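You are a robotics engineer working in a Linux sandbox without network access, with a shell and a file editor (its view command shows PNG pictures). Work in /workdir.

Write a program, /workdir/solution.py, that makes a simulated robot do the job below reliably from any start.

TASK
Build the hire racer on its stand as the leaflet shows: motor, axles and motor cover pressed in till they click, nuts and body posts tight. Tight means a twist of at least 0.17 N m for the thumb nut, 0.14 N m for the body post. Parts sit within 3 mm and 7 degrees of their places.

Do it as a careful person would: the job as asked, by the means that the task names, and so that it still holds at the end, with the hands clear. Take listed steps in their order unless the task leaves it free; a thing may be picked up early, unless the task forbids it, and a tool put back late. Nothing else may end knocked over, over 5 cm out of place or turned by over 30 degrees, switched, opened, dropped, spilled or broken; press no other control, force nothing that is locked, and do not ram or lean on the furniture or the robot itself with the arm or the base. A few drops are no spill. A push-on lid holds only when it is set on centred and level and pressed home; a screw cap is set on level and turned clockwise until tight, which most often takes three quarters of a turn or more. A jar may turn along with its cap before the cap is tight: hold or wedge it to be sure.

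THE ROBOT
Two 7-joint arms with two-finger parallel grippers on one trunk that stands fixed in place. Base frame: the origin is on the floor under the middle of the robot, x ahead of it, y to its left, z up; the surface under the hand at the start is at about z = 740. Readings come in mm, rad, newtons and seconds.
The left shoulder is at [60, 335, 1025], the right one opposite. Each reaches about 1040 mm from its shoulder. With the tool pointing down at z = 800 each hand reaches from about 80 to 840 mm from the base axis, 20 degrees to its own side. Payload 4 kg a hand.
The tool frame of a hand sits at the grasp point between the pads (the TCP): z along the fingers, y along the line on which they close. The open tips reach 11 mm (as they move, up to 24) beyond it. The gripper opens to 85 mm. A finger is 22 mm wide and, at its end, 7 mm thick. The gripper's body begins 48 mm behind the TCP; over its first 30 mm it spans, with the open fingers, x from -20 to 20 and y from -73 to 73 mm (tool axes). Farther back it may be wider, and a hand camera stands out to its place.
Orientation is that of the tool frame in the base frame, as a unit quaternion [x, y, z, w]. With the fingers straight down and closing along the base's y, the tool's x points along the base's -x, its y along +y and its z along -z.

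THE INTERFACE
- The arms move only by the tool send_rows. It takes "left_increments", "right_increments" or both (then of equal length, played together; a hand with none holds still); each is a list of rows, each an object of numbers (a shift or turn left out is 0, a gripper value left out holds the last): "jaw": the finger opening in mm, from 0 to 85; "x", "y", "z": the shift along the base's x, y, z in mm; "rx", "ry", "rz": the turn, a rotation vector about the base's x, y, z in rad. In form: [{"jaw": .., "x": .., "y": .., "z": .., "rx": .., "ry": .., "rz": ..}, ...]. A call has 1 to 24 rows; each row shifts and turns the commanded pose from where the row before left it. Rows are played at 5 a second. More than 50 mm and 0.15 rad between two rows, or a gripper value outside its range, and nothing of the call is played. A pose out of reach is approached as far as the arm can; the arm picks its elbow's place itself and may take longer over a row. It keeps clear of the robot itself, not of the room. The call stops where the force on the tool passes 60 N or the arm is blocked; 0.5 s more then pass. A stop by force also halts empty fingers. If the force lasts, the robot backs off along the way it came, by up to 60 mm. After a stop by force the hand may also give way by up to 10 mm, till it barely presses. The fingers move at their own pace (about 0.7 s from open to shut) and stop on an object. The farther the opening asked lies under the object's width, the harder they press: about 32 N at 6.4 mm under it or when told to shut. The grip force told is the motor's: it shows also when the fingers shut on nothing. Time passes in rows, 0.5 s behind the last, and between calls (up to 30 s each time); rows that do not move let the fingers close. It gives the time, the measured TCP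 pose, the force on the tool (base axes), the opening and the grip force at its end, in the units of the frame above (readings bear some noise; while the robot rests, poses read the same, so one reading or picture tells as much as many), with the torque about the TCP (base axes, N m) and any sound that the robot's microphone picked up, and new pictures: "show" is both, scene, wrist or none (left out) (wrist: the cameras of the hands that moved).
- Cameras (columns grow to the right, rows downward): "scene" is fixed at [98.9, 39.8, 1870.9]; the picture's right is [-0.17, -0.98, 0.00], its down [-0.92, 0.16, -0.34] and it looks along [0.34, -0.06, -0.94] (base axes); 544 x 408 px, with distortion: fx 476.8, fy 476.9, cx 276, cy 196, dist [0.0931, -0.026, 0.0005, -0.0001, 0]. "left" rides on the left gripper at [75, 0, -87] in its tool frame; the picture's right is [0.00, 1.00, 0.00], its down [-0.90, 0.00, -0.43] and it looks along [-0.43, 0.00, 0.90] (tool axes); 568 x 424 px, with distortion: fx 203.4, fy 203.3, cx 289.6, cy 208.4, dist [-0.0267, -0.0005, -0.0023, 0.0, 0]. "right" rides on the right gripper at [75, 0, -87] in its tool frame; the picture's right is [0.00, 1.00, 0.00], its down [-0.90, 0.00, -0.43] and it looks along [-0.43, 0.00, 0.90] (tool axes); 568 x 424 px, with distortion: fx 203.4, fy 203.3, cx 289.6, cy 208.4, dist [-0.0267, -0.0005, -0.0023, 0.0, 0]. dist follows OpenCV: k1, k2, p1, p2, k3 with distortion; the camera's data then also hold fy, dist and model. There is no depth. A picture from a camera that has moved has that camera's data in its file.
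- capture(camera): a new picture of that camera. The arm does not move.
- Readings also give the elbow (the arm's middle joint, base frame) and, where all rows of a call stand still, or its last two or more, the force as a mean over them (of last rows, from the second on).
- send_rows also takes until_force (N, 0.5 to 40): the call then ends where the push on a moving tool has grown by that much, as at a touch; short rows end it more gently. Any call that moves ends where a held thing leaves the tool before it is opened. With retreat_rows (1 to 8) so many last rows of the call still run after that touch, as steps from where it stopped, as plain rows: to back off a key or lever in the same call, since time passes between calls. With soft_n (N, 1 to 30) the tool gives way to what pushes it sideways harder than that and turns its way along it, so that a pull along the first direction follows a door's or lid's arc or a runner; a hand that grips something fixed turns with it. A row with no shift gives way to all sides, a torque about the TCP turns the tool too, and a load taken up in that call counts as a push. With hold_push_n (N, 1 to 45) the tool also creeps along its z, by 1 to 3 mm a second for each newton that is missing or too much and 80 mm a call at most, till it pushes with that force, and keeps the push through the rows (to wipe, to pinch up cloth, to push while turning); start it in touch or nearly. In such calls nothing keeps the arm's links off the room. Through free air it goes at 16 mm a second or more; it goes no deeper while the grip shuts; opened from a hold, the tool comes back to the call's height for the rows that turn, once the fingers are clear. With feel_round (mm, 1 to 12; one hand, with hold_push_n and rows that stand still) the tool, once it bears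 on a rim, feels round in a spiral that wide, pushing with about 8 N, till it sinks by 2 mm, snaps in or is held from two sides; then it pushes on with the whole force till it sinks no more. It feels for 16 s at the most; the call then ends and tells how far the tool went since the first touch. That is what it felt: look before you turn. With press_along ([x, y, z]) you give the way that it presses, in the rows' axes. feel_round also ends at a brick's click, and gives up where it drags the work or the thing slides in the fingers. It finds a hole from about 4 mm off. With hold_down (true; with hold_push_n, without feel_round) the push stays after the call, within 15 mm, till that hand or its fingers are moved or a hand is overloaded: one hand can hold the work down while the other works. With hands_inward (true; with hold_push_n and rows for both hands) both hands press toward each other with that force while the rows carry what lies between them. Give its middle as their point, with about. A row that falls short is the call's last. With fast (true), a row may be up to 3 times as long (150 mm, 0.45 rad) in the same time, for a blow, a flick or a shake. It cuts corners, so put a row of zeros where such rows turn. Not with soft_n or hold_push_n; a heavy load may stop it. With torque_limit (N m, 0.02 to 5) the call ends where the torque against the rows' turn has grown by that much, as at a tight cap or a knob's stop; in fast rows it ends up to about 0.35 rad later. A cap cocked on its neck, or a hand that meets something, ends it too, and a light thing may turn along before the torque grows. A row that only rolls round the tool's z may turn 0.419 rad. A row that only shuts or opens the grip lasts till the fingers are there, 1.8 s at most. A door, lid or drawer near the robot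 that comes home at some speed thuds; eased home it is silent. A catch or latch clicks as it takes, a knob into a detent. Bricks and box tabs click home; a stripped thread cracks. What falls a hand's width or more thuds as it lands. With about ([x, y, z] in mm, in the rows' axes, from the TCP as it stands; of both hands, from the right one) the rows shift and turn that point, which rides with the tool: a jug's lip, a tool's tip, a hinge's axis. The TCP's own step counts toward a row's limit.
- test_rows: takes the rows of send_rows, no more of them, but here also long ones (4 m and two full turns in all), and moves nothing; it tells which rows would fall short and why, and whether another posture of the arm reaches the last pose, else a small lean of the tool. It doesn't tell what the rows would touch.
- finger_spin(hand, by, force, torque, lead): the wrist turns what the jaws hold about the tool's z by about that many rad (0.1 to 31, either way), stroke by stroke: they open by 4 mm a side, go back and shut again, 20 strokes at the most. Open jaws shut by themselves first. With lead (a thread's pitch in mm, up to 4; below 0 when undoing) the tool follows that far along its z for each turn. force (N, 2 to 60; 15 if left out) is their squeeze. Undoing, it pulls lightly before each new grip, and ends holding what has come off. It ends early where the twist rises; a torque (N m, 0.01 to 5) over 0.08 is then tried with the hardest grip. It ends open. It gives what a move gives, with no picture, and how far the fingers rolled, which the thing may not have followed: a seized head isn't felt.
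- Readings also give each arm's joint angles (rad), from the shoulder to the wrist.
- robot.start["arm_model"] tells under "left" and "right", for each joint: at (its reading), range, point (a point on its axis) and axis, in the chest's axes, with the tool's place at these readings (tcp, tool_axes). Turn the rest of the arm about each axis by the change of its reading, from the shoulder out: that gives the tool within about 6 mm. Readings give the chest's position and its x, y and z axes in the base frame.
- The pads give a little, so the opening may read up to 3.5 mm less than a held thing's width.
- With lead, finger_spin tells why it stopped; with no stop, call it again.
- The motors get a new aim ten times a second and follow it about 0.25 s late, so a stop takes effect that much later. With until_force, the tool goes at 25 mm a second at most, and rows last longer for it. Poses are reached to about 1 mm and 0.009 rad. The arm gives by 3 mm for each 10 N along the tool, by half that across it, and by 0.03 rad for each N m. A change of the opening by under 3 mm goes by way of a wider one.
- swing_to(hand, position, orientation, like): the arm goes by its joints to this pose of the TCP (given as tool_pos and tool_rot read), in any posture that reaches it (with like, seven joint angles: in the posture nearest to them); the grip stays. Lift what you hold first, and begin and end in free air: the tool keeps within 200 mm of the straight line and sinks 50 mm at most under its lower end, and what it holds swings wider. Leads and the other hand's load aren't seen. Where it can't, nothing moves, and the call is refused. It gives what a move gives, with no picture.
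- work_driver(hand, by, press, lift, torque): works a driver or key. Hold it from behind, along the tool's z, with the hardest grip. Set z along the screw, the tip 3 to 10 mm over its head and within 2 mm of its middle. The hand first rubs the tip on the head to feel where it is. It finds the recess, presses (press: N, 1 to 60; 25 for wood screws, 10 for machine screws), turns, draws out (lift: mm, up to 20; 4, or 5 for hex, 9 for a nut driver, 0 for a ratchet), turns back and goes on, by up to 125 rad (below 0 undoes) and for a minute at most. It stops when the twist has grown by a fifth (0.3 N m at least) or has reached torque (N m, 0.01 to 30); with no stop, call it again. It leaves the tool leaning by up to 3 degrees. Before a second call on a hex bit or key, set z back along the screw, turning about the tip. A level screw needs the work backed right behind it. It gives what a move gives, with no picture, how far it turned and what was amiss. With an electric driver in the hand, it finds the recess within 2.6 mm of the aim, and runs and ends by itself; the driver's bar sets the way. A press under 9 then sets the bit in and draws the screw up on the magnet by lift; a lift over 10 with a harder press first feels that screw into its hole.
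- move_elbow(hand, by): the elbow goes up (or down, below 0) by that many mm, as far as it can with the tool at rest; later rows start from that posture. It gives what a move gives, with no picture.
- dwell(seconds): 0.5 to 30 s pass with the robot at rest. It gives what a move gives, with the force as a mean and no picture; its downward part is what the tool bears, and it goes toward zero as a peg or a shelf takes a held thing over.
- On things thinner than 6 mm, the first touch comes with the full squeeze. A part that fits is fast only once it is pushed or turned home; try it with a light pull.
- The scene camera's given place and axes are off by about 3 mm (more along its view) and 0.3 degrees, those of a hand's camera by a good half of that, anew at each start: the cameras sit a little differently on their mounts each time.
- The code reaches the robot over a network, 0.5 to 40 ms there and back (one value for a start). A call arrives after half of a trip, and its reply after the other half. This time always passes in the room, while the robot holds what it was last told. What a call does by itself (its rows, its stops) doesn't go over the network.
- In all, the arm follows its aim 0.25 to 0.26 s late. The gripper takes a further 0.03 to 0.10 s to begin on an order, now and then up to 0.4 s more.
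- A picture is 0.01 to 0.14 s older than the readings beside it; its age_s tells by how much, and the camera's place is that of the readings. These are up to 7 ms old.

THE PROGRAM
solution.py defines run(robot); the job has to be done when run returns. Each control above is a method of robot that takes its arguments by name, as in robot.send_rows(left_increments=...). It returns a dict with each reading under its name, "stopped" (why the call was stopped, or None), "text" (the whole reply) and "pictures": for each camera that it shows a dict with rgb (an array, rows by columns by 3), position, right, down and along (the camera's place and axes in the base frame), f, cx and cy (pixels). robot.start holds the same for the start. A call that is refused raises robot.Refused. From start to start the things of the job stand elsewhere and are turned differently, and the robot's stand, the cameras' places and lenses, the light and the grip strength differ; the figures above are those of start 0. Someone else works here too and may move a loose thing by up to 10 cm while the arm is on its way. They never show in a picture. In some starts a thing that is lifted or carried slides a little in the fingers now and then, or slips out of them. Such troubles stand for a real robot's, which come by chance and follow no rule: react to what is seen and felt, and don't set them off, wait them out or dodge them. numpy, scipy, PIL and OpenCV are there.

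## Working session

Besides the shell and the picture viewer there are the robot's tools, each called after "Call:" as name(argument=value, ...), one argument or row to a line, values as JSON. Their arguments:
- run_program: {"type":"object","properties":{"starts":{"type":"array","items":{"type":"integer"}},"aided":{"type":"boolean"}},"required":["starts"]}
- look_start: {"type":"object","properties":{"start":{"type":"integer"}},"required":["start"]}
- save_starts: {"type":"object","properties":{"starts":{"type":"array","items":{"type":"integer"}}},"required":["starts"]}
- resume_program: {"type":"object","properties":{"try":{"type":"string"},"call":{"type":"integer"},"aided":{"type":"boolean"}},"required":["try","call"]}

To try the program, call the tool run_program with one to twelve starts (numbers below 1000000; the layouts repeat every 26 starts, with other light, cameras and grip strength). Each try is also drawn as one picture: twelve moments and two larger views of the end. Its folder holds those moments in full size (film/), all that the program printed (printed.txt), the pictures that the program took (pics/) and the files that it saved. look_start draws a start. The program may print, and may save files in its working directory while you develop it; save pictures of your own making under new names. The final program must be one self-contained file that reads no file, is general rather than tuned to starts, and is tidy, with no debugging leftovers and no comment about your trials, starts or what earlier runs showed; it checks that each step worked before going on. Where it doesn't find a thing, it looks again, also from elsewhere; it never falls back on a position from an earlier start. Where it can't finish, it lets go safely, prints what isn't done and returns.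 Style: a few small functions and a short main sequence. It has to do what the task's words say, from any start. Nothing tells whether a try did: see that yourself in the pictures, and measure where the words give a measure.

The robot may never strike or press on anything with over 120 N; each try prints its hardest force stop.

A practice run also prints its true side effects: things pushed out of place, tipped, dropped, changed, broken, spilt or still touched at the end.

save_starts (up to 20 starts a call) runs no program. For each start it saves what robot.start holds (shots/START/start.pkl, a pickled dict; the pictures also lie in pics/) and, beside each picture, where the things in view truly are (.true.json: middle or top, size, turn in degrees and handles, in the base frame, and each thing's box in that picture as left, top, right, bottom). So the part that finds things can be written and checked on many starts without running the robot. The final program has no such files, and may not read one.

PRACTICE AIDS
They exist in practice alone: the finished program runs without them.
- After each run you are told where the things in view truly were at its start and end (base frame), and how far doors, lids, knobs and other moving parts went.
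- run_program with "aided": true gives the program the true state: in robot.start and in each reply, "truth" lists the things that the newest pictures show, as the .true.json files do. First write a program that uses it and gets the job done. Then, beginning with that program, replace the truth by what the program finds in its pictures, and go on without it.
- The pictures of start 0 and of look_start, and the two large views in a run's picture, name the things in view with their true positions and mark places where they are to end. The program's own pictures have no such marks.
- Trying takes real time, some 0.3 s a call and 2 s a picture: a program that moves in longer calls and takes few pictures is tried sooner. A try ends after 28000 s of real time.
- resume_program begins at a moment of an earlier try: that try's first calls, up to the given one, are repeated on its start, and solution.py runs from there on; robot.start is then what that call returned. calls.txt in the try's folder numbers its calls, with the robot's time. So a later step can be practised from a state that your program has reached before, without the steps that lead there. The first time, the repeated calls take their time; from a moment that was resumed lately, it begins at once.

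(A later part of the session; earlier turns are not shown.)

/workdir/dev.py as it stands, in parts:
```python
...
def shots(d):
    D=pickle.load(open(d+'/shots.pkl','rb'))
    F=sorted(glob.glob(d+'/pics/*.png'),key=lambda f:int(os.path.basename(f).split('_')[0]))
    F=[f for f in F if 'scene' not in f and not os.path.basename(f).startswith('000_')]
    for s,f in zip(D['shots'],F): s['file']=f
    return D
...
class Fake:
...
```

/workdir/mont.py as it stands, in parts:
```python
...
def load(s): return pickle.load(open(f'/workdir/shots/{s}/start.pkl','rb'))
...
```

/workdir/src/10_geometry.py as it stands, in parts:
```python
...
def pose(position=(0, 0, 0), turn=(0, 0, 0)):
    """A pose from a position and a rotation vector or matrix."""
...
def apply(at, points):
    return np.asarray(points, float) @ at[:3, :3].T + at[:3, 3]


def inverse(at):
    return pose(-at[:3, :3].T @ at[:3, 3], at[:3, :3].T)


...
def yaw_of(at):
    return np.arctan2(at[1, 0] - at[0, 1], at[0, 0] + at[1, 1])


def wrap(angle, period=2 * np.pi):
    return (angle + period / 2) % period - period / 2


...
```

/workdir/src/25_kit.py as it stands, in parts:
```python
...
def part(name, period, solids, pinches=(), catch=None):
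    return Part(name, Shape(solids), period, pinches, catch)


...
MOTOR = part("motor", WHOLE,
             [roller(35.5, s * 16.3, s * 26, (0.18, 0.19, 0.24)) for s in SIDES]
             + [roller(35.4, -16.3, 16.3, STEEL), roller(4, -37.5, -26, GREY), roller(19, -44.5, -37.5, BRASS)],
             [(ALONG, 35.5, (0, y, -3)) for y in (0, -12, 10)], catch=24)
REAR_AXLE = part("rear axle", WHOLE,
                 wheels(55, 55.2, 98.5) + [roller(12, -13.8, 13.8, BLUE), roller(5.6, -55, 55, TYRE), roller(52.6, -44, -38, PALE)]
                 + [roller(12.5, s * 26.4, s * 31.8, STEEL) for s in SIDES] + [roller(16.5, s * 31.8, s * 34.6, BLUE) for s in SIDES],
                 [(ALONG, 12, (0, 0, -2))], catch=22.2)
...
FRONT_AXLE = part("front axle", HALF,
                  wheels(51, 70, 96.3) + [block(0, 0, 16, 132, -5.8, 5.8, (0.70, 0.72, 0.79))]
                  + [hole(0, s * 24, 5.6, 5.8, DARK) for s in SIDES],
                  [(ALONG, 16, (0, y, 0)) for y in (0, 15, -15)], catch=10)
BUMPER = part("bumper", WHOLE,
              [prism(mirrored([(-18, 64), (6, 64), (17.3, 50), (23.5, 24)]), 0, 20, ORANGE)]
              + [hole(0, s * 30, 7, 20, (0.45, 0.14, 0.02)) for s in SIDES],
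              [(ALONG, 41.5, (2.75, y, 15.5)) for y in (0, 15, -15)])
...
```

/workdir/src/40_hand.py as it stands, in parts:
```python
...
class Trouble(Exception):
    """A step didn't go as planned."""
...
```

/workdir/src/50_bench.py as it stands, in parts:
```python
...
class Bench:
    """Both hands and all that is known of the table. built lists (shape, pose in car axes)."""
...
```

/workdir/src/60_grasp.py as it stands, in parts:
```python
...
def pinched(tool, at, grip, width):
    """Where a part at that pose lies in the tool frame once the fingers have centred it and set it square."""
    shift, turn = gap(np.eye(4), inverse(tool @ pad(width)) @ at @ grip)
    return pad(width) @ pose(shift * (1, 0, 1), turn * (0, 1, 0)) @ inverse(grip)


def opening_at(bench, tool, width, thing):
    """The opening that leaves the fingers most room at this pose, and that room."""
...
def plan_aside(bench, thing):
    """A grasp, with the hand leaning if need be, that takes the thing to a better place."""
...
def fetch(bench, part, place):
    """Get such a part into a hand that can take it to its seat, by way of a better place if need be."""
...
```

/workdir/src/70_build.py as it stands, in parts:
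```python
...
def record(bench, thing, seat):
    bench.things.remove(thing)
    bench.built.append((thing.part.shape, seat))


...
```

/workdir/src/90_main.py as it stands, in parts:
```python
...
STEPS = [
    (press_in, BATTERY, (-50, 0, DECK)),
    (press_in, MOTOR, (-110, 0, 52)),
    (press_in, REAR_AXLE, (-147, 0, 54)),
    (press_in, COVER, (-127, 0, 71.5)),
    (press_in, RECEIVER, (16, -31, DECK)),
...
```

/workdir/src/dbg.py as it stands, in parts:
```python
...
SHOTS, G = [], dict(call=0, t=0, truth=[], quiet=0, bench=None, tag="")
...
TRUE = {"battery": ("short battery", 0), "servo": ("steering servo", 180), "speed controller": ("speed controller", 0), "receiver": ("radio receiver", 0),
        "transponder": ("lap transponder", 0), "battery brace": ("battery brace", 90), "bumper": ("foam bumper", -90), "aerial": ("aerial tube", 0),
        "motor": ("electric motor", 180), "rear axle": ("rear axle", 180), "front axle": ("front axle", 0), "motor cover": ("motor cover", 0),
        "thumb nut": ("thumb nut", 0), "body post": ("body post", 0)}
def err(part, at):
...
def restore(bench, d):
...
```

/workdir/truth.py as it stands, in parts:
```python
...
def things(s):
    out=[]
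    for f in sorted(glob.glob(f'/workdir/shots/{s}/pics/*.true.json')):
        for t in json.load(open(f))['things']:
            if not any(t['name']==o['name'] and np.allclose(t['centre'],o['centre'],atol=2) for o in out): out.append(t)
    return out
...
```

```bash
cd /workdir; cat src/60_grasp.py
```

```text
# ---------------------------------------------------------------- picking up and putting down

Grasp = namedtuple("Grasp", "hand thing tool grip width opening end")
LEANS = np.radians([0, 12, -12, 22, -22, 32, -32, 45, -45, 60, -60, 75, -75, 90, -90, 120, -120])


class Hold:
    """A thing in the fingers: their opening, its pose in the tool frame, and its outline as the camera saw it."""

    def __init__(self, thing, width, at, seen):
        self.thing, self.width, self.at, self.seen = thing, width, at, seen


def pinched(tool, at, grip, width):
    """Where a part at that pose lies in the tool frame once the fingers have centred it and set it square."""
    shift, turn = gap(np.eye(4), inverse(tool @ pad(width)) @ at @ grip)
    return pad(width) @ pose(shift * (1, 0, 1), turn * (0, 1, 0)) @ inverse(grip)


def opening_at(bench, tool, width, thing):
    """The opening that leaves the fingers most room at this pose, and that room."""
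    best = (width + 6, -np.inf)
    for margin in (8, 5.5, 3.5, 2.2):
        if best[1] < margin - 1:
            room = bench.room(moved(tool, [(gripper(round(width + 2 * margin)), np.eye(4))]), thing, margin - 1)
            best = max(best, (width + 2 * margin, room), key=lambda option: option[1])
    return best


def pinches(thing, leaning):
    """Every way to take the thing: a first cost, the tool's pose, the pads' pose on the part and the width."""
    part = thing.part
    yaws = np.arange(0, WHOLE, ROUND if part.period == ROUND else HALF)
    for (rank, (closing, width, point)), yaw in itertools.product(enumerate(part.pinches), yaws):
        for lean, roll in itertools.product(LEANS, (0, 0.15, -0.15, 0.27, -0.27)) if leaning else [(0, 0)]:
            grip = level(*point, closing + yaw) @ DOWN @ pose(turn=EY * lean)
            tool = thing.at @ grip @ pose(turn=EX * roll) @ inverse(pad(width))
            if tool[2, 2] < -0.45 and abs(tool[2, 1]) < 0.45 and not (roll and part.period == ROUND):
                sunk = TABLE + 2 - lowest(moved(tool, [(gripper(round(width)), np.eye(4))]))
                if sunk < 5:
                    cost = 1.5 * rank + 6 * np.arccos(min(1, -tool[2, 2])) + 20 * abs(roll)
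                    yield cost, shifted(tool, UP * max(0, sunk)), grip, width


def end_cost(bench, hand, thing, held, width, end):
    """The cost of leaving a held thing at that pose."""
    tool = end @ inverse(held)
    strain = hand.strain(tool) + (np.inf if tool[2, 2] > -0.45 else 0)
    if np.isinf(strain):
        return strain
    room = opening_at(bench, tool, width, thing)[1]
    return np.inf if room < -1 else strain + max(0, 3 - room)


def plan_grasp(bench, thing, ends, leaning=False):
    """The easiest grasp from which the same hand can leave the thing at one of these poses, or None."""
    options = [(cost + hand.strain(tool) + 2 * (hand is not bench.hand), hand, tool, grip, width)
               for cost, tool, grip, width in pinches(thing, leaning) for hand in bench.hands]
    best, best_cost = None, np.inf
    for cost, hand, tool, grip, width in sorted(options, key=lambda option: option[0]):
        if cost >= best_cost:
            break
        held = pinched(tool, thing.at, grip, width)
        reached = sorted((end for end in ends if np.isfinite(hand.strain(end @ inverse(held)))),
                         key=lambda end: abs(hand.wrist(end @ inverse(held)) - hand.wrist(tool)))
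        if not reached:
            continue
        opening, room = opening_at(bench, tool, width, thing)
        fingers = hand.fingers(opening)
        if room < 1 or any(bench.room(moved(tool @ pose((0, 0, -back)), fingers), thing, 1) < 1 for back in (15, 30, 50)) \
                or clearance(moved(tool, fingers), [(thing.part.shape, thing.at)], 0.5) < 0:
            continue
        cost += 1.5 * max(0, 5 - room)
        for end in reached[:6]:
            total = cost + end_cost(bench, hand, thing, held, width, end) if cost < best_cost else np.inf
            if total < best_cost - 0.5:
                best, best_cost = Grasp(hand, thing, tool, grip, width, opening, end), total
    return best


def plan_direct(bench, thing):
    """A grasp that takes the thing straight to its seat: only from lying true, and with the hand upright."""
    seats = [spun(bench.car @ pose(thing.place), turn) for turn in np.arange(0, WHOLE, thing.part.period)]
    if thing.part is AERIAL:
        return plan_grasp(bench, thing, seats) or plan_grasp(bench, thing, seats, leaning=True)
    if thing.at[2, 2] > 0.9 and apart(flattened(thing.part, thing.at), thing.at) < 1:
        return plan_grasp(bench, thing, seats)
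    return None


def good_places(bench, thing):
    """Lists of poses, each at one free place, from which the thing can go straight to its seat."""
    was, taken = thing.at, bench.scene(thing) + [(step[1].shape, bench.car @ pose(step[2])) for step in STEPS]
    for spot in bench.free_places(thing.part, [was, bench.car @ pose(thing.place)]):
        poses = []
        for at in (spun(spot, yaw_of(bench.car) + turn) for turn in np.arange(0, WHOLE, HALF / 4)):
            if clearance([(thing.part.shape, at)], taken, 32) >= 32:
                thing.at = at
                poses += [at] if (poses and thing.part.period == ROUND) or plan_direct(bench, thing) else []
                thing.at = was
        if poses:
            yield poses


def plan_aside(bench, thing):
    """A grasp, with the hand leaning if need be, that takes the thing to a better place."""
    for poses in itertools.islice(good_places(bench, thing), 0, 30, 3):
        grasp = plan_grasp(bench, thing, poses, leaning=True)
        if grasp:
            return grasp
    raise Trouble(f"there is no way to take the {thing.part.name}")


def close_views(bench, hand, tool, count, jaw=None):
    """Pictures of what the fingers would hold at this pose."""
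    offsets = [(-60, 20, -65), (-10, -20, -70), (-60, -20, -65), (-10, 20, -70), (25, 0, -80), (-30, 0, -120), (0, 0, -100), (0, 0, -150)]
    poses = [at for at in (tool @ pose(offset) for offset in offsets)
             if hand.stretch(at) < ARM + 3 and bench.room(moved(at, hand.fingers(jaw))) >= 12]
    views = []
    for at in poses[:count]:
        bench.travel(hand, at, jaw if not views else None)
        views.append(hand.look())
    return views


def confirm(bench, grasp):
    """Look at the thing from close by, and seek it if it has gone. True if it was about where expected."""
    thing, was = grasp.thing, grasp.thing.at
    views, others = close_views(bench, grasp.hand, grasp.tool, 2, grasp.opening), bench.scene(thing)
    found = [refine(views, thing.part, spun(was, turn), others) for turn in np.arange(0, thing.part.period, HALF / 2)]
    thing.at, share = max(found, key=lambda option: option[1] + 0.03 * (option is found[0]))
    if share < 0.42:
        thing.at = was
        seek(bench, thing)
    return share >= 0.42 and np.linalg.norm(gap(was, thing.at)[0]) < 15


def way_in(bench, tool, bodies, thing):
    """The nearest pose back along the fingers where these bodies on the tool stand free."""
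    poses = [tool @ pose((0, 0, -back)) for back in (30, 45, 60, 75, 90)]
    return next((at for at in poses if bench.room(moved(at, bodies), thing, 8) >= 8), poses[-1])


def reach_in(bench, hand, tool, opening, thing=None):
    """Bring the open fingers gently down round something."""
    above = way_in(bench, tool, hand.fingers(opening), thing)
    bench.travel(hand, above, opening)
    hand.settle(above, 1.5)
    hand.go(tool, 5, until_force=5)
    if apart(hand.at, tool) > 4:
        hand.go(above, 10)
        raise Trouble("the fingers met something on their way down")
    hand.settle(tool)


def way_out(bench, hand):
    """The level shift that frees a held part from under the chassis or from beside something else."""
    thing = hand.hold.thing
    bodies, scene = moved(hand.at, [(thing.part.shape, hand.hold.at)]), bench.scene(thing)

    def room(shift, heights):
        return min(clearance(moved(pose(shift + UP * height), bodies), scene, 3) for height in heights)

    ways = [np.array((np.cos(angle), np.sin(angle), 0)) for angle in np.arange(0, WHOLE, HALF / 6)]
    shifts = [np.zeros(3)] + [way * length for length in (4, 8, 14, 22, 32) for way in ways]
    tight = min(2, room(shifts[0], [3]) - 0.5)
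    return next((shift for shift in shifts if room(shift, range(12, 60, 6)) >= 2.5 and room(shift / 2, [3]) >= tight
                 and room(shift, [3]) >= tight and bench.room(moved(shifted(hand.at, shift + 3 * UP), hand.fingers()), thing) > 0.5), shifts[0])


def pick_up(bench, grasp):
    hand, thing = grasp.hand, grasp.thing
    reach_in(bench, hand, grasp.tool, grasp.opening, thing)
    hand.jaw(0)
    if abs(hand.width - grasp.width) > 3.5:
        thing.sure = False
        raise Trouble(f"the fingers missed the {thing.part.name}")
    view = hand.look()
    held = pinched(view.tool, thing.at, grasp.grip, grasp.width)
    hand.hold = Hold(thing, hand.width, held, as_seen(view, thing.part.shape, view.tool @ held, bench.scene(thing)))
    thing.sure = False
    shift = np.zeros(3) if thing.part is AERIAL else way_out(bench, hand)
    if shift.any():
        hand.go(shifted(hand.at, 3 * UP), 3)
        hand.go(shifted(hand.at, shift), 5, until_force=6)
    if hand.go(hand.within_reach(shifted(hand.at, 30 * UP)), 5, until_force=10):
        raise Trouble(f"the {thing.part.name} caught on something")


def follow_aerial(hold, view, pivot):
    """The aerial's sides show no slide, so go by where its green begins and ends."""
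    def near_side(at, heights):
        return view.project(apply(view.tool @ at, np.outer(heights, UP)) + 2.3 * view.tool[:3, 0])

    def slid(step):
        return hold.at @ pivot @ pose(UP * step[0] * 10, EY * step[1] * 0.2) @ inverse(pivot)

    pixels = near_side(hold.at, np.arange(-60, 125, 0.25))
    red, green, blue = cv2.blur(view.sample(pixels + np.outer((-0.7, 0, 0.7), (1, 0))[:, None]).mean(0), (1, 5)).T
    surplus = green - np.maximum(red, blue)
    nearby = maximum_filter1d(surplus * (surplus > 0.3 * (green + 5)), 49)
    rows = pixels[(nearby > 0) & (surplus > nearby / 2), 1]
    if not len(rows):
        raise Trouble("the aerial doesn't show in the fingers")

    def residuals(step):
        return near_side(slid(step), (0.5, 97))[:, 1] - rows[[0, -1]]

    if (np.abs(residuals((0, 0))) > (1.5, 4)).any():
        found = least_squares(residuals, (0, 0)).x
        if np.abs(found).max() > 1.8:
            raise Trouble("the aerial has shifted in the fingers")
        hold.at = slid(found)


def follow_slide(hold, view, others):
    """Compare the held part with its picture at the grip, and take up any slide or tipping between the pads."""
    at, pivot = view.tool @ hold.at, inverse(hold.at) @ pad(hold.width)
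    if hold.thing.part is AERIAL:
        return follow_aerial(hold, view, pivot)

    def trial(slide, tip):
        start = at @ pivot @ pose(UP * slide, EY * tip) @ inverse(pivot)
        found, share = fit([view], hold.seen, start, (1.5, 0.3, 4, 0.005, 0.08, 0.005), others, (4, 2, 1.5), pivot)
        shift, turn = gap(np.eye(4), inverse(at @ pivot) @ found @ pivot)
        return share - 0.02 * np.linalg.norm((shift[0], shift[2] / (3 if shift[2] > 0 else 1), turn[1] * 20)), found

    still = fit([view], hold.seen, at, (0.1, 0.3, 0.1, 0.003, 0.001, 0.003), others, (1.5,), pivot)[1]
    if still < 0.7:
        share, found = max((trial(*start) for start in itertools.product((0, 4, 8), (0, 0.1, -0.1, 0.22, -0.22))), key=lambda t: t[0])
        if max(share, still) < 0.3:
            raise Trouble(f"the {hold.thing.part.name} has shifted in the fingers")
        if share > still + 0.1:
            hold.at = inverse(view.tool) @ found


def let_go(bench, hand):
    """Open the fingers as far as there is room, and draw them back."""
    hold, hand.hold = hand.hold, None
    hand.jaw(min(85, opening_at(bench, hand.at, hand.width, hold and hold.thing)[0]))
    hand.go(hand.within_reach(hand.at @ pose((0, 0, -50))), 15)


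def put_down(bench, hand, place):
    hold, thing = hand.hold, hand.hold.thing
    bench.travel(hand, shifted(place, 30 * UP) @ inverse(hold.at))
    try:
        follow_slide(hold, hand.look(), bench.scene())
    except Trouble:
        hand.hold = hold if hand.width > 1 else None
    tool = place @ inverse(hold.at)
    hand.go(shifted(tool, 15 * UP))
    hand.go(shifted(tool, -5 * UP), 2, until_force=4)
    thing.at = flattened(thing.part, hand.at @ hold.at)
    let_go(bench, hand)
    thing.sure = True


def set_aside(bench, thing):
    grasp = plan_aside(bench, thing)
    pick_up(bench, grasp)
    put_down(bench, grasp.hand, grasp.end)


def in_the_way(bench, thing, part, place):
    """Whether the part would meet the thing on its way into its seat, or shut it in once there."""
    room = clearance([(part.shape, bench.car @ pose(place))], [(thing.part.shape, thing.at)], 30)
    if room < 8 or room >= 30:
        return room < 8
    bench.built.append((part.shape, pose(place)))
    grasp = plan_direct(bench, thing)
    bench.built.pop()
    return grasp is None or grasp.opening < grasp.width + 10


def make_room(bench, part, place):
    for thing in bench.things * 2:
        if thing.sure and thing.part is not part and in_the_way(bench, thing, part, place):
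            if confirm(bench, plan_aside(bench, thing)):
                set_aside(bench, thing)


def fetch(bench, part, place):
    """Get such a part into a hand that can take it to its seat, by way of a better place if need be."""
    make_room(bench, part, place)
    things = [thing for thing in bench.things if thing.part is part]
    for thing in things:
        thing.place = place
    for _ in range(10):
        thing = min(things, key=lambda thing: (not thing.sure, not (thing.sure and plan_direct(bench, thing))))
        if not thing.sure:
            seek(bench, thing)
        elif confirm(bench, plan_direct(bench, thing) or plan_aside(bench, thing)):
            grasp = plan_direct(bench, thing)
            if grasp:
                pick_up(bench, grasp)
                return grasp.hand, pose(place, UP * (yaw_of(grasp.end) - yaw_of(bench.car)))
            set_aside(bench, thing)
    raise Trouble(f"the {part.name} couldn't be fetched")
```

```bash
cd /workdir; cat src/70_build.py src/90_main.py src/dbg.py src/dbg_run.py build.sh
```

```text
# ---------------------------------------------------------------- building

PROBES = ((0, 0), (1.2, 0), (-1.2, 0), (0, 1.2), (0, -1.2), (2.4, 0), (-2.4, 0))
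STROKE = 2 * WRIST_RANGE


def follow_car(bench, view, others):
    """The chassis has a little play on its stand: take up where it is now."""
    car, share = fit([view], CHASSIS, bench.car, (1, 1, 0, 0, 0, 0.01), others, (2.5, 1.5))
    if share > 0.3:
        bench.car = car


def height_over(bench, hand, seat):
    return (inverse(bench.car @ seat) @ hand.at @ hand.hold.at)[2, 3]


def offer(bench, hand, seat):
    """Lower the held part till it touches, time after time with a slightly different aim; yields its height over the seat."""
    hold, shape = hand.hold, hand.hold.thing.part.shape
    entry = next((height for height in range(50, 0, -1)
                  if clearance([(shape, bench.car @ shifted(seat, UP * height))], bench.racer(), 3) < 3), 0)

    def aim(height, probe=(0, 0)):
        return bench.car @ shifted(seat, UP * height) @ inverse(hold.at) @ pose((*probe, 0))

    for probe in PROBES:
        bench.travel(hand, aim(entry + 18))
        view = hand.look()
        follow_slide(hold, view, bench.scene())
        follow_car(bench, view, [(shape, view.tool @ hold.at)] + [body for body in bench.scene() if body[0] is not CHASSIS])
        if opening_at(bench, aim(0), hold.width, None)[1] < -1:
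            break
        for height in (entry + 5, entry + 1):
            hand.go(aim(height, probe), 10)
        hand.go(aim(-3, probe), 1.5, until_force=3)
        yield height_over(bench, hand, seat)
        hand.go(shifted(hand.at, UP * (entry + 18 - height_over(bench, hand, seat))), 5)
    raise Trouble(f"the {hold.thing.part.name} won't go in")


def pushed_home(hand, part):
    """Push the held part down; one that has a catch must be heard to click."""
    for force in (20, 35) if part.catch else (6,):
        hand.send([STILL] * 6, hold_push_n=force, press_along=[0, 0, -1])
        if not part.catch or any("snap" in sound or "click" in sound for sound in hand.sounds):
            return True
    return False


def check_seated(bench, hand, part, tool, seat, slack):
    """Look at a part that was let go at its seat: how far it is off, in car axes, or None if it isn't there."""
    views = close_views(bench, hand, tool, 1)
    others = [body for body in bench.scene() if body[0] is not part.shape]
    at, share = fit(views, part.shape, bench.car @ seat, slack, others, (4, 2, 1.5))
    return gap(seat, inverse(bench.car) @ at) if share > 0.25 else None


def record(bench, thing, seat):
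    bench.things.remove(thing)
    bench.built.append((thing.part.shape, seat))


def press_in(bench, part, place):
    """Set a part into its place and press it home."""
    hand, seat = fetch(bench, part, place)
    thing, hand.sounds = hand.hold.thing, []
    for height in offer(bench, hand, seat):
        if height < (part.catch or 4.5) and pushed_home(hand, part):
            break
    tool = hand.at
    thing.at = bench.car @ seat
    let_go(bench, hand)
    thing.sure = True
    off = check_seated(bench, hand, part, tool, seat, (1.5, 1.5, 1.5, 0.03, 0.03, 0.03))
    if not part.catch and (off is None or max(np.hypot(*off[0][:2]), off[0][2], 25 * np.linalg.norm(off[1])) > 3.3):
        thing.sure = False
        raise Trouble(f"the {part.name} doesn't sit right")
    record(bench, thing, seat)


def wound_back(bench, hand, part, place):
    """The hand round a nut or post at its place, with the wrist ready for a whole stroke."""
    _, width, point = part.pinches[0]
    return hand.upright(apply(bench.car, place) + UP * (point[2] + 1 + pad(width)[2, 3]), -hand.sign * WRIST_RANGE)


def run_down(bench, hand, part, place, strokes):
    """Turn with a light grip, stroke by stroke, till it is snug."""
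    width, start = part.pinches[0][1], wound_back(bench, hand, part, place)
    for _ in range(strokes):
        hand.jaw(width + 9)
        hand.turn(-WRIST_RANGE - hand.sign * (hand.roll + wrap(hand.wrist(hand.at) - hand.roll)))
        hand.settle(start, 1.2)
        hand.jaw(width - 2)
        if hand.turn(STROKE, sink=0.7, torque_limit=0.08):
            break


def start_thread(bench, part, place, strokes):
    """Set a nut or post on its stud, turn it under a light push till the thread takes, and run it some way down."""
    hand, seat = fetch(bench, part, place)
    thing = hand.hold.thing
    seat = pose(place, UP * (yaw_of(wound_back(bench, hand, part, place) @ hand.hold.at) - yaw_of(bench.car)))
    for _ in offer(bench, hand, seat):
        hand.turn(2, 0.14, hold_push_n=4)
        hand.turn(STROKE - 2, 0.3, hold_push_n=4, torque_limit=0.1)
        if height_over(bench, hand, seat) < 6.5:
            break
    hand.hold = None
    run_down(bench, hand, part, place, strokes)
    let_go(bench, hand)
    record(bench, thing, pose(place))


def tighten(bench, part, place, torque):
    """Run a nut or post home and turn it till the twist has risen to the torque."""
    hand = min(bench.hands, key=lambda hand: hand.strain(wound_back(bench, hand, part, place)) + (hand is not bench.hand))
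    start = wound_back(bench, hand, part, place)
    reach_in(bench, hand, start, part.pinches[0][1] + 12)
    run_down(bench, hand, part, place, 3)
    for _ in range(4):
        hand.settle(pose(start[:3, 3], hand.upright(start[:3, 3], hand.wrist(hand.at))[:3, :3]), 1)
        reply = hand.read(hand.robot.finger_spin(hand=hand.side, by=4, force=15, torque=torque, lead=0.8))
        if "rose to the torque" in reply["text"]:
            break
    else:
        raise Trouble(f"the {part.name} won't tighten")
    tool = hand.at
    let_go(bench, hand)
    off = check_seated(bench, hand, part, tool, pose(place), (0.3, 0.3, 4, 0, 0, 0))
    if off is None or off[0][2] > 2.5:
        raise Trouble(f"the {part.name} isn't down")


def recover(bench):
    """Empty the working hand after a trouble: what it still holds goes back on the table."""
    hand = bench.hand
    hold, hand.hold = hand.hold, None
    if hold and hand.width > 1.5:
        hand.hold, hold.width = hold, hand.width
        for poses in good_places(bench, hold.thing):
            at = min(poses, key=lambda at: end_cost(bench, hand, hold.thing, hold.at, hold.width, at))
            if np.isfinite(end_cost(bench, hand, hold.thing, hold.at, hold.width, at)):
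                return put_down(bench, hand, at)
    if hold:
        hold.thing.at = hand.at @ hold.at
    let_go(bench, hand)


# ---------------------------------------------------------------- the job

NEAR_NUT, FAR_NUT, NEAR_POST, FAR_POST = (-50, 59.5, 62), (-50, -59.5, 62), (148, 30, 53), (148, -30, 53)
NUT_TORQUE, POST_TORQUE = 0.22, 0.19

# The leaflet's steps. One nut alone would tip the brace, so both are run most of the way down before either is tightened.
STEPS = [
    (press_in, BATTERY, (-50, 0, DECK)),
    (press_in, MOTOR, (-110, 0, 52)),
    (press_in, REAR_AXLE, (-147, 0, 54)),
    (press_in, COVER, (-127, 0, 71.5)),
    (press_in, RECEIVER, (16, -31, DECK)),
    (press_in, CONTROLLER, (16, 29, DECK)),
    (press_in, TRANSPONDER, (62, 43, DECK)),
    (press_in, SERVO, (72, 0, DECK)),
    (press_in, BRACE, (-50, 0, 58)),
    (start_thread, NUT, NEAR_NUT, 3),
    (start_thread, NUT, FAR_NUT, 3),
    (tighten, NUT, FAR_NUT, NUT_TORQUE),
    (tighten, NUT, NEAR_NUT, NUT_TORQUE),
    (tighten, NUT, FAR_NUT, NUT_TORQUE),
    (press_in, FRONT_AXLE, (108, 0, 52)),
    (press_in, BUMPER, (148, 0, DECK)),
    (start_thread, POST, NEAR_POST, 2),
    (tighten, POST, NEAR_POST, POST_TORQUE),
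    (start_thread, POST, FAR_POST, 2),
    (tighten, POST, FAR_POST, POST_TORQUE),
    (press_in, AERIAL, (60, -43, DECK)),
]


def get_ready(bench):
    for hand in bench.hands:
        hand.swing(hand.upright((400, 420 * hand.sign, 1040), 2.7))
    for wrist in (2.7, 0.0, -2.7):
        try:
            take_stock(bench, wrist)
            break
        except Trouble as trouble:
            print(f"{trouble}; looking again")
    else:
        raise Trouble("the stand wasn't found")
    for hand in bench.hands[::-1]:
        calibrate(bench, hand)


def persist(bench, action, part, place, *more):
    """Do one step, starting it afresh after each trouble."""
    for _ in range(6):
        try:
            if bench.hand.hold:
                recover(bench)
            return action(bench, part, place, *more)
        except Trouble as trouble:
            print(f"{trouble}; trying again")
            if not bench.hand.hold:
                recover(bench)
    raise Trouble(f"the {part.name} can't be fitted")


def run(robot):
    bench, todo = Bench(robot), list(STEPS)
    try:
        get_ready(bench)
        while todo:
            persist(bench, *todo[0])
            todo.pop(0)
        print("the racer is built")
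    except (Trouble, robot.Refused) as trouble:
        print(f"{trouble}; not done: {', '.join(dict.fromkeys(step[1].name for step in todo))}")
    try:
        if bench.hand.hold:
            recover(bench)
        if bench.car is not None:
            bench.travel(bench.hand, bench.hand.home)
    except (Trouble, robot.Refused) as trouble:
        print(f"the hand couldn't be cleared: {trouble}")


# ---- development only
import pickle, time, traceback, os, builtins
LOG = open("log.txt", "w")
def log(*a): builtins.print(*a, file=LOG, flush=True)
def fmt(a): return "[" + " ".join(f"{v:.1f}" for v in np.r_[a[:3, 3], np.degrees(Rotation.from_matrix(a[:3, :3]).as_rotvec())]) + "]"
def tfmt(a): return "[" + " ".join(f"{v:.1f}" for v in np.r_[a[:3, 3], np.degrees(yaw_of(a @ DOWN)), np.degrees(np.arccos(min(1, -a[2, 2])))]) + "]"
NAMES = {id(p.shape): p.name for p in KIT + (RACK, JIG)}; NAMES[id(CHASSIS)] = "chassis"
SHOTS, G = [], dict(call=0, t=0, truth=[], quiet=0, bench=None, tag="")
SKIP = ("_tool_pos", "_tool_rot", "_contact_force", "_moment", "_gripper_", "_joint angles", "_elbow", "chest ", "t: ", "joints allow", "_mean force", "truth")

class Spy:
    def __init__(self, robot):
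        self.robot, self.start, self.Refused = robot, robot.start, robot.Refused
    def __getattr__(self, name):
        def call(**k):
            G["call"] += 1
            r = getattr(self.robot, name)(**k)
            G["t"] = r.get("t", G["t"])
            if r.get("truth"): G["truth"] = r["truth"]
            if name != "capture":
                s = k.get("hand") or ("left" if "left_increments" in k else "right")
                rows = k.get(s + "_increments", [])
                opts = {a: b for a, b in k.items() if "increments" not in a and a not in ("hand", "like", "orientation", "press_along")}
                extra = " | ".join(l for l in r["text"].split("\n") if not any(x in l[:24] for x in SKIP)).split("; the commanded pose now")[0]
                at = pose(r[s + "_tool_pos"], Rotation.from_quat(r[s + "_tool_rot"]).as_matrix())
                total = [round(sum(row.get(a, 0) for row in rows), 1 if len(a) == 1 else 2) for a in ("x", "y", "z", "rz")]
                jaw = [row["jaw"] for row in rows if "jaw" in row]
                log(f"    . {G['call']} t={G['t']:.0f} {s[0]} {name if not rows else str(len(rows)) + 'r'} {total} {jaw or ''} {opts or ''} -> {tfmt(at)} F={r[s+'_contact_force']} M={r[s+'_moment']} w={r[s+'_gripper_width']} g={r[s+'_gripper_force']} q7={r[s+'_joint angles'][6]:.2f} {extra[:300]}".replace(", ", " "))
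            return r
        return call

_look = Hand.look
def _look2(self):
    v = _look(self)
    SHOTS.append(dict(call=G["call"], at=v.at.copy(), tool=v.tool, lens=v.lens, dist=v.dist, width=self.width, side=self.side, t=G["t"], tag=G["tag"], truth=G["truth"],
                      held=self.hold and (self.hold.thing.part.name, self.hold.at.copy()), car=G["bench"] and G["bench"].car))
    log(f"    look {len(SHOTS) - 1} call {G['call']}")
    return v
Hand.look = _look2

TRUE = {"battery": ("short battery", 0), "servo": ("steering servo", 180), "speed controller": ("speed controller", 0), "receiver": ("radio receiver", 0),
        "transponder": ("lap transponder", 0), "battery brace": ("battery brace", 90), "bumper": ("foam bumper", -90), "aerial": ("aerial tube", 0),
        "motor": ("electric motor", 180), "rear axle": ("rear axle", 180), "front axle": ("front axle", 0), "motor cover": ("motor cover", 0),
        "thumb nut": ("thumb nut", 0), "body post": ("body post", 0)}
def err(part, at):
    T = G["truth"]; T = T.get("things", []) if isinstance(T, dict) else T
    T = [t for t in T if t["name"] == TRUE[part.name][0]]
    if not T: return "truth:none"
    c = apply(at, part.shape.middle)
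    t = min(T, key=lambda t: np.linalg.norm(c - t["centre"]))
    yaw = np.degrees(wrap(yaw_of(at) - np.radians(t["yaw"] + TRUE[part.name][1]), part.period)) if part.period > 1 else 0
    return f"err={np.round(c - t['centre'], 1).tolist()} yaw {yaw:.1f} truetilt {t['tilt']}".replace(", ", " ")

def hook(name, after=None, quiet=False, before=None):
    f = globals()[name]
    def g(*a, **k):
        state = before(*a, **k) if before else None
        G["quiet"] += quiet; t0 = time.process_time()
        try: r = f(*a, **k)
        finally: G["quiet"] -= quiet
        if after:
            text = after(r, state, *a, **k)
            if text: log(f"  {name} ({time.process_time() - t0:.1f}s): {text}")
        return r
    globals()[name] = g

def plain(bench):
    return dict(car=bench.car, leaflet=bench.leaflet, table=bench.table.solids[0].low, strangers=[x.solids[0].low for x, _ in bench.strangers],
                fixed=[at for _, at in bench.fixed], built=[(NAMES[id(s)], at) for s, at in bench.built], hand=bench.hands.index(bench.hand),
                things=[(t.part.name, t.at, t.sure) for t in bench.things], mounts=[h.mount for h in bench.hands], ats=[h.at for h in bench.hands], call=G["call"])
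def restore(bench, d):
    parts = {p.name: p for p in KIT}
    bench.car, bench.leaflet = d["car"], d["leaflet"]
    bench.table = Shape([prism(d["table"][:, :2], TABLE - 1, TABLE, BARE)], 100)
    bench.strangers = [(Shape([prism(o[:, :2], TABLE, TABLE + 80, GREY)], 4.0), np.eye(4)) for o in d["strangers"]]
    bench.fixed = list(zip((STAND, RACK.shape), d["fixed"])); bench.built = [(parts[n].shape, at) for n, at in d["built"]]
    bench.hand = bench.hands[d["hand"]]; bench.things = []
    for n, at, sure in d["things"]:
        t = Thing(parts[n]); t.at, t.sure = at, sure; bench.things.append(t)
    for h, m in zip(bench.hands, d["mounts"]): h.mount = m

RESUME = None
STOP_AT = 0
TORQUE_TEST = True
class Stop(Exception): pass
STATES = {}
def dump(): pickle.dump(dict(shots=SHOTS, states=STATES), open("shots.pkl", "wb"))
def gfmt(g): return g and f"{g.hand.side} tool {tfmt(g.tool)} wrist {g.hand.wrist(g.tool):.1f} w {g.width} open {g.opening} end {fmt(g.end)}"
hook("fit", lambda r, s, views, shape, at, *a, **k: not G["quiet"] and f"{NAMES.get(id(shape), 'seen')} share {r[1]:.2f} moved {fmt(inverse(at) @ r[0])}")
hook("take_stock", lambda r, s, b, w: f"car {fmt(b.car)} leaflet {fmt(b.leaflet)} rack {fmt(b.fixed[1][1])} strangers {[x.middle[:2].round().tolist() for x, _ in b.strangers]}\n    "
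     + "\n    ".join(f"{t.part.name} {t.sure and fmt(t.at)}" for t in b.things), True)
hook("calibrate", lambda r, s, b, h: f"{h.side} mount {fmt(inverse(MOUNT) @ h.mount)} car {fmt(b.car)}")
hook("seek", lambda r, s, b, t: f"{t.part.name} {fmt(t.at)} {err(t.part, t.at)}", True)
hook("confirm", lambda r, s, b, g: f"{r} {g.thing.part.name} {fmt(g.thing.at)} {err(g.thing.part, g.thing.at)}")
hook("pick_up", lambda r, s, b, g: f"width {g.hand.width} marks {np.isfinite(g.hand.hold.seen.marks[:, 0]).sum()}", before=lambda b, g: log("  GRASP", gfmt(g)))
hook("follow_slide", lambda r, s, hold, view, o: f"moved {fmt(inverse(s) @ hold.at)} {err(hold.thing.part, view.tool @ hold.at)}", before=lambda hold, *a: hold.at)
hook("follow_car", lambda r, s, b, *a: fmt(b.car))
hook("check_seated", lambda r, s, b, h, part, tool, seat, *a: f"{r and np.round(np.r_[r[0], np.degrees(r[1])], 1).tolist()} seat {err(part, b.car @ seat)}")
hook("height_over", lambda r, s, *a: f"{r:.1f}")
hook("plan_aside", lambda r, s, *a: gfmt(r))
hook("recover", before=lambda b: log("  RECOVER", b.hand.hold and b.hand.hold.thing.part.name))
_init = Trouble.__init__
def _trouble(self, text):
    _init(self, text); log(f"TROUBLE t={G['t']:.0f} call {G['call']}: {text}")
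Trouble.__init__ = _trouble
def _step(bench, action, part, place, *more):
    k = len(STATES) + (RESUME[1] if RESUME else 0)
    STATES[k] = plain(bench); G["tag"] = f"{k} {part.name}"; dump()
    if k == STOP_AT: raise Stop
    log(f"STEP {k} {action.__name__} {part.name} t={G['t']:.0f} call {G['call']} cpu {time.process_time():.0f}")
hook("persist", before=_step)
_persist, COUNT = persist, itertools.count()
def persist(*a):
    if not RESUME or next(COUNT) >= RESUME[1]: _persist(*a)
_ready = get_ready
def get_ready(bench):
    G["bench"] = bench
    if not RESUME: return _ready(bench)
    d = pickle.load(open(f"/workdir/runs/{RESUME[0]}/shots.pkl", "rb"))["states"][RESUME[1]]
    restore(bench, d); G["call"] = d["call"]
def torque_test(bench):
    for part, place, t in ((NUT, NEAR_NUT, .18), (NUT, FAR_NUT, .18), (POST, NEAR_POST, .15), (POST, FAR_POST, .15)):
        hand = min(bench.hands, key=lambda hand: hand.strain(wound_back(bench, hand, part, place)) + (hand is not bench.hand))
        start = wound_back(bench, hand, part, place)
        reach_in(bench, hand, hand.upright(start[:3, 3], 0), part.pinches[0][1] + 12)
        hand.jaw(0); a = yaw_of(hand.at @ DOWN)
        stopped = hand.turn(.5, .02, torque_limit=t)
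        log(f"TORQUE {part.name} {place} turned {wrap(a - yaw_of(hand.at @ DOWN)):.2f} {stopped}")
        let_go(bench, hand)
    bench.travel(bench.hand, bench.hand.home)
_run = run
def run(robot):
    try:
        _run(Spy(robot))
        if TORQUE_TEST and not G["bench"].things: torque_test(G["bench"])
    except Stop: pass
    except Exception:
        log("CRASH " + traceback.format_exc()); print(traceback.format_exc()[-600:])
    log(f"END t={G['t']:.0f} call {G['call']} cpu {time.process_time():.0f}"); dump()
#!/bin/bash
# build.sh exp.py : experiment;  build.sh dev : main with logging;  build.sh : final
cd /workdir
if [ -z "$1" ]; then cat src/[0-9]*.py > solution.py
elif [ "$1" = dev ]; then cat src/[0-9]*.py src/dbg.py src/dbg_run.py > solution.py
else cat src/[0-8]*.py src/dbg.py $1 > solution.py; fi
python3 -c "import ast;ast.parse(open('solution.py').read())" && python3 solution.py; date
```

```bash
cd /workdir; cat truth.py pl.py t3.py dev.py lg.sh; grep -v "^    [.l]" runs/017_start38/log.txt | head -50; ls runs/017_start38
```

```text
import json,glob,numpy as np
def things(s):
    out=[]
    for f in sorted(glob.glob(f'/workdir/shots/{s}/pics/*.true.json')):
        for t in json.load(open(f))['things']:
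            if not any(t['name']==o['name'] and np.allclose(t['centre'],o['centre'],atol=2) for o in out): out.append(t)
    return out
TRUE = {"battery": ("short battery", 0), "servo": ("steering servo", 180), "speed controller": ("speed controller", 0), "receiver": ("radio receiver", 0),
        "transponder": ("lap transponder", 0), "battery brace": ("battery brace", 90), "bumper": ("foam bumper", -90), "aerial": ("aerial tube", 0),
        "motor": ("electric motor", 180), "rear axle": ("rear axle", 180), "front axle": ("front axle", 0), "motor cover": ("motor cover", 0),
        "thumb nut": ("thumb nut", 0), "body post": ("body post", 0)}
REST_ = {"motor": 17.8, "rear axle": 27.6, "front axle": 25.6}
def true_poses(g, things, name):
    out = []
    for t in things:
        if t["name"] == TRUE[name][0]:
            z = 740 + REST_[name] if name in REST_ else t['foot_top_z'][0]
            at = g['level'](*t["centre"][:2], z, np.radians(t["yaw"] + TRUE[name][1]))
            m = g['SHAPES'][name].middle
            out.append(at @ g['pose']((-m[0], -m[1], 0)))
    return out
import dev
from dev import *
from truth import *
exec(open('src/dbg.py').read().replace('LOG = open("log.txt", "w")','LOG=sys.stdout'))
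def mkbench(s,upto=0):
    T=things(s); b=Bench(Fake(s)); d=pickle.load(open(f'v/bench{s}.pkl','rb'))
    things_=[]; seen={}
    for p in KIT:
        k=seen.get(p.name,0); seen[p.name]=k+1
        things_.append((p.name,true_poses(globals(),T,p.name)[k],True))
    restore(b,dict(car=d['car'],leaflet=d['leaflet'],table=d['table'],strangers=d['strangers'],fixed=[d['car'],d['rack']],built=[],hand=0,things=things_,mounts=[MOUNT]*2))
    for h in b.hands: h.at=h.home; h.roll=0
    for action,part,place,*more in STEPS[:upto]:
        if action is not tighten: record(b,next(t for t in b.things if t.part is part),pose(place))
    return b
def who(b,bodies,but=None,most=4):
    out=[]
    for sh,at in b.scene(but):
        c=clearance(bodies,[(sh,at)],most)
        if c<most: out.append((NAMES.get(id(sh),'stand' if sh is STAND else 'leaflet' if sh is LEAFLET else 'stranger'),round(c,1)))
    return out
# offline planner test with true poses
from pl import *
import dev
def conf(b,g): return True
def aside(b,t):
    g=plan_aside(b,t); OUT.append(f"aside({t.part.name} {g.hand.side[0]} lean {np.degrees(np.arccos(min(1,-g.tool[2,2]))):.0f} open+{g.opening-g.width:.0f} {t.at[:2,3].round()}->{g.end[:2,3].round()})"); t.at=g.end; b.hand=g.hand
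def pick(b,g):
    b.hand=g.hand; held=pinched(g.tool,g.thing.at,g.grip,g.width); o,r=opening_at(b,g.end@inverse(held),g.width,g.thing); b.t=g.thing
    if (r<1.1 and g.thing.part not in(BUMPER,REAR_AXLE)) or r<-.5 or g.opening<g.width+10: OUT.append(f"{g.thing.part.name} {g.hand.side[0]} w{g.width} open+{g.opening-g.width:.0f} endroom {r:.1f}")
dev.confirm,dev.set_aside,dev.pick_up=conf,aside,pick
for s in map(int,sys.argv[1:]):
    b=mkbench(s); OUT=[]; t0=time.time()
    for action,part,place,*more in STEPS:
        if action is tighten: continue
        try: fetch(b,part,place)
        except Trouble as e: OUT.append('NOWAY '+str(e)); b.t=next(t for t in b.things if t.part is part)
        record(b,b.t,pose(place))
    print(s,round(time.time()-t0),'; '.join(OUT),flush=True)
import glob,sys,pickle,time,types,os
for f in sorted(glob.glob('/workdir/src/[0-9]*.py')): exec(compile(open(f).read(),f,'exec'))
from mont import montage,save,bright
def overlay(view,scene,zoom=4,box=None,pad=12,others=[]):
    P=[]
    for k,(sh,at) in enumerate(scene):
        o=scene[:k]+scene[k+1:]+others
        i,px,n,st=visible_edges(view,sh,at,o); P.append(px)
    P=np.vstack(P)
    if box is None:
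        if not len(P): return np.zeros((10,10,3),np.uint8)
        box=(*np.maximum(P.min(0)-pad,0).astype(int),*(P.max(0)+pad).astype(int))
    im=view.rgb[box[1]:box[3],box[0]:box[2]].astype(np.uint8)
    if zoom>20: zoom=zoom/max(im.shape[:2])
    im=bright(cv2.resize(im,None,fx=zoom,fy=zoom,interpolation=cv2.INTER_CUBIC))
    for q in (P-box[:2]+.5)*zoom-.5: cv2.circle(im,tuple(np.round(q*16).astype(int).tolist()),12,(0,255,0),-1,cv2.LINE_AA,4)
    return im
def mk(s,d=None):
    L=s['lens']; rgb=s['rgb'] if 'rgb' in s else cv2.imread(s['file'])[...,::-1]
    v=View(dict(rgb=rgb,f=L[0,0],fy=L[1,1],cx=L[0,2],cy=L[1,2],dist=s['dist']),s['tool'],inverse(s['tool'])@s['at'],[(gripper(round(s['width'])),s['tool'])])
    v.side=s['side']; v.t=s['t']; v.tag=s['tag']; v.width=s['width']; v.s=s; return v
def shots(d):
    D=pickle.load(open(d+'/shots.pkl','rb'))
    F=sorted(glob.glob(d+'/pics/*.png'),key=lambda f:int(os.path.basename(f).split('_')[0]))
    F=[f for f in F if 'scene' not in f and not os.path.basename(f).startswith('000_')]
    for s,f in zip(D['shots'],F): s['file']=f
    return D
def loadrun(d,pick=None):
    D=shots(d)
    return [mk(s,d) for k,s in enumerate(D['shots']) if pick is None or k in pick],D
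class Fake:
    Refused=KeyError
    def __init__(self,s): self.start=pickle.load(open(f'/workdir/shots/{s}/start.pkl','rb'))
def fmt(a): return np.round(np.r_[a[:3, 3], np.degrees(Rotation.from_matrix(a[:3, :3]).as_rotvec())], 1).tolist()
PARTS={p.name:p for p in KIT}; SHAPES={p.name:p.shape for p in KIT}
np.set_printoptions(precision=2,suppress=True,linewidth=160)
#!/bin/bash
# lg.sh run step [step_end] : compact log
awk -v a="^STEP $2 " -v b="^STEP ${3:-$(($2+1))} " '$0~a{f=1} $0~b{f=0} f' runs/$1/log.txt | grep -v "^    l" | sed 's/ M=\[[^]]*\]//; s/stopped in row/STOP/; s/(right hand)//; s/(left hand)//; s/: the force on the tool changed.*//; s/ q7=[^ ]*//; s/ ([0-9.]*s)//; s/^ *\.* *//; s/  */ /g; s/until_force/uf/; s/hold_push_n/push/; s/torque_limit/tl/'"; s/'//g" | cut -c1-190
  take_stock (27.8s): car [619.7 -49.5 740.0 0.0 0.0 90.0] leaflet [771.0 -27.9 740.0 0.0 0.0 4.0] rack [707.1 -368.6 740.0 -0.0 -0.0 -90.3] strangers [[974.0, -506.0]]
    rear axle [563.5 -435.6 767.7 0.0 0.0 91.5]
    front axle [446.3 -168.7 765.6 0.0 0.0 4.9]
    battery [598.6 333.3 740.0 0.0 0.0 10.2]
    bumper [785.5 282.9 740.0 0.0 0.0 116.1]
    motor cover [838.2 -429.4 740.0 0.0 0.0 118.3]
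    motor [606.5 -340.9 757.9 0.0 0.0 115.3]
    battery brace [548.9 -216.1 740.0 0.0 0.0 167.1]
    speed controller [428.9 134.8 740.0 0.0 0.0 81.9]
    servo [519.8 339.0 740.0 -0.0 -0.0 -114.2]
    receiver [668.2 477.3 740.0 0.0 0.0 7.5]
    transponder [515.5 44.9 740.0 0.0 0.0 10.1]
    thumb nut [754.4 -306.7 740.0 0.0 0.0 0.0]
    thumb nut [577.7 -539.8 740.0 0.0 0.0 0.0]
    body post [760.5 -413.3 740.0 0.0 0.0 0.0]
    body post [823.3 -325.9 740.0 0.0 0.0 0.0]
    aerial [708.5 -293.2 748.0 -0.3 0.7 -90.3]
  fit (0.4s): chassis share 0.62 moved [-0.8 -0.5 0.0 0.0 0.0 -0.2]
  fit (0.2s): chassis share 0.62 moved [-0.0 0.0 0.0 0.0 0.0 -0.0]
  calibrate (0.8s): right mount [0.0 1.3 -0.1 0.1 -0.1 -0.0] car [620.2 -50.3 740.0 0.0 0.0 89.9]
  fit (0.4s): chassis share 0.56 moved [0.3 0.2 0.0 0.0 0.0 0.1]
  fit (0.2s): chassis share 0.56 moved [-0.0 0.0 0.0 0.0 0.0 -0.0]
  calibrate (0.7s): left mount [-0.4 1.5 -2.5 -0.0 0.0 0.1] car [620.1 -49.9 740.0 0.0 0.0 89.9]
END t=109 call 54 cpu 30
calls.txt
film
film.png
log.txt
pics
printed.txt
shots.pkl
solution.py
```

```bash
cd /workdir; cat > t4.py <<'E'
# check states[0] of survey runs against truth, and run the planner offline from them
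from pl import *
import dev
def conf(b,g): return True
def aside(b,t):
    g=plan_aside(b,t); OUT.append(f"aside({t.part.name} {g.hand.side[0]} lean {np.degrees(np.arccos(min(1,-g.tool[2,2]))):.0f} open+{g.opening-g.width:.0f} {t.at[:2,3].round()}->{g.end[:2,3].round()})"); t.at=g.end; b.hand=g.hand
def pick(b,g):
    b.hand=g.hand; held=pinched(g.tool,g.thing.at,g.grip,g.width); o,r=opening_at(b,g.end@inverse(held),g.width,g.thing); b.t=g.thing
    if (r<1.1 and g.thing.part not in(BUMPER,REAR_AXLE)) or r<-.5 or g.opening<g.width+10: OUT.append(f"{g.thing.part.name} {g.hand.side[0]} w{g.width} open+{g.opening-g.width:.0f} endroom {r:.1f}")
def nseek(b,t): raise Trouble('seek '+t.part.name)
dev.confirm,dev.set_aside,dev.pick_up,dev.seek=conf,aside,pick,nseek
for run in sys.argv[1:]:
    s=int(run.split('start')[1])%26
    d=pickle.load(open(f'runs/{run}/shots.pkl','rb'))['states'][0]
    b=Bench(Fake(s)); restore(b,d); G['truth']=things(s); OUT=[]; t0=time.time()
    for h in b.hands: h.at=h.home; h.roll=0
    for t in b.things:
        if not t.sure: OUT.append('MISSING '+t.part.name); continue
        T=[x for x in G['truth'] if x['name']==TRUE[t.part.name][0]]
        c=apply(t.at,t.part.shape.middle); x=min(T,key=lambda x:np.linalg.norm(c-x['centre']))
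        tilt=np.degrees(np.arccos(t.at[2,2])); yaw=np.degrees(wrap(yaw_of(t.at)-np.radians(x['yaw']+TRUE[t.part.name][1]),t.part.period)) if t.part.period>1 else 0
        if np.linalg.norm(c-x['centre'])>3.5 or tilt>3 or abs(yaw)>4 or (x['tilt']>3 and t.part not in (MOTOR,REAR_AXLE,FRONT_AXLE)): OUT.append(f"[{t.part.name} {err(t.part,t.at)} mytilt {tilt:.0f}]")
    for action,part,place,*more in STEPS:
        if action is tighten: continue
        try: fetch(b,part,place)
        except Trouble as e: OUT.append('NOWAY '+str(e)); b.t=next(t for t in b.things if t.part is part)
        record(b,b.t,pose(place))
    print(s,round(time.time()-t0),'; '.join(OUT),flush=True)
E
export OMP_NUM_THREADS=1
(python3 t4.py 017_start{38,39,40,41,42,43} > /tmp/a.txt 2>&1 &) ; timeout 560 python3 t4.py 017_start{44,45,46,47,48,49} > /tmp/b.txt 2>&1; sleep 15; cat /tmp/a.txt /tmp/b.txt
```

```text
/workdir/t4.py:21: RuntimeWarning: invalid value encountered in arccos
  tilt=np.degrees(np.arccos(t.at[2,2])); yaw=np.degrees(wrap(yaw_of(t.at)-np.radians(x['yaw']+TRUE[t.part.name][1]),t.part.period)) if t.part.period>1 else 0
12 10 [receiver err=[-1.8 -3.7 -0.4] yaw -3.5 truetilt 0 mytilt nan]; aside(battery brace r lean 0 open+16 [ 549. -216.]->[ 575. -325.]); aside(motor cover r lean 32 open+16 [ 838. -429.]->[ 600. -425.]); aside(body post r lean 22 open+16 [ 823. -326.]->[ 500. -125.])
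13 6 [battery brace err=[545.9 133.0 0.0] yaw 21.4 truetilt 0 mytilt 0]; [thumb nut err=[-0.9 -0.7 -0.7] yaw 0.0 truetilt 19 mytilt 20]; aside(thumb nut r lean 20 open+16 [ 477. -183.]->[350.  25.]); aside(servo l lean 12 open+16 [705. 255.]->[550. 225.]); aside(battery brace l lean 45 open+16 [947. 312.]->[550. 225.])
14 18 [body post err=[-1.3 0.7 5.6] yaw 0.0 truetilt 87 mytilt 88]; aside(transponder r lean 0 open+16 [ 523. -217.]->[500. -50.]); aside(body post r lean 0 open+16 [ 519. -291.]->[ 525. -350.]); aside(thumb nut r lean 12 open+16 [ 784. -258.]->[ 625. -325.]); aside(thumb nut r lean 12 open+16 [ 794. -410.]->[ 625. -325.]); aside(body post r lean 43 open+16 [ 673. -392.]->[ 625. -325.])
15 6 [front axle err=[-1.7 -3.1 -0.4] yaw -0.1 truetilt 8 mytilt 0]; [battery err=[-2.8 -2.2 0.1] yaw -0.4 truetilt 0 mytilt 0]; [battery brace err=[-3.1 -1.8 0.0] yaw -0.1 truetilt 0 mytilt 0]; [speed controller err=[-3.0 -1.9 -0.4] yaw 1.2 truetilt 0 mytilt 0]; [receiver err=[-3.1 -1.8 -0.4] yaw -0.1 truetilt 0 mytilt 0]; aside(body post r lean 1 open+16 [ 587. -351.]->[ 525. -175.])
/workdir/t4.py:21: RuntimeWarning: invalid value encountered in arccos
  tilt=np.degrees(np.arccos(t.at[2,2])); yaw=np.degrees(wrap(yaw_of(t.at)-np.radians(x['yaw']+TRUE[t.part.name][1]),t.part.period)) if t.part.period>1 else 0
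18 5 aside(thumb nut r lean 0 open+16 [ 615. -193.]->[ 400. -275.])
19 5 [battery err=[1.1 -5.4 0.1] yaw -1.8 truetilt 0 mytilt 0]; [bumper err=[-2.9 -3.3 0.0] yaw -1.1 truetilt 0 mytilt 0]; [motor err=[-0.4 4.4 -0.1] yaw -3.8 truetilt 11 mytilt 0]; [servo err=[-0.7 2.1 0.0] yaw -6.6 truetilt 0 mytilt nan]; [receiver err=[1.4 0.2 -0.4] yaw -43.0 truetilt 0 mytilt 180]; [transponder err=[1.1 -0.9 0.1] yaw 6.1 truetilt 0 mytilt 0]; [aerial err=[1.8 3.4 0.1] yaw 0.0 truetilt 2 mytilt 2]; NOWAY there is no way to take the receiver
20 4 [motor cover err=[-3.5 -1.9 0.0] yaw 0.2 truetilt 0 mytilt 0]; [transponder err=[-0.6 0.9 0.1] yaw 5.4 truetilt 0 mytilt 0]; aside(thumb nut r lean 0 open+16 [ 429. -105.]->[ 475. -175.])
21 4 [transponder err=[-2.6 -2.5 0.1] yaw 0.3 truetilt 0 mytilt 0]; aside(thumb nut r lean 12 open+16 [ 791. -298.]->[ 525. -225.])
22 1 
23 9 aside(thumb nut l lean 0 open+16 [425. -76.]->[350.  75.]); aside(body post r lean 0 open+16 [ 718. -224.]->[ 525. -175.])
```

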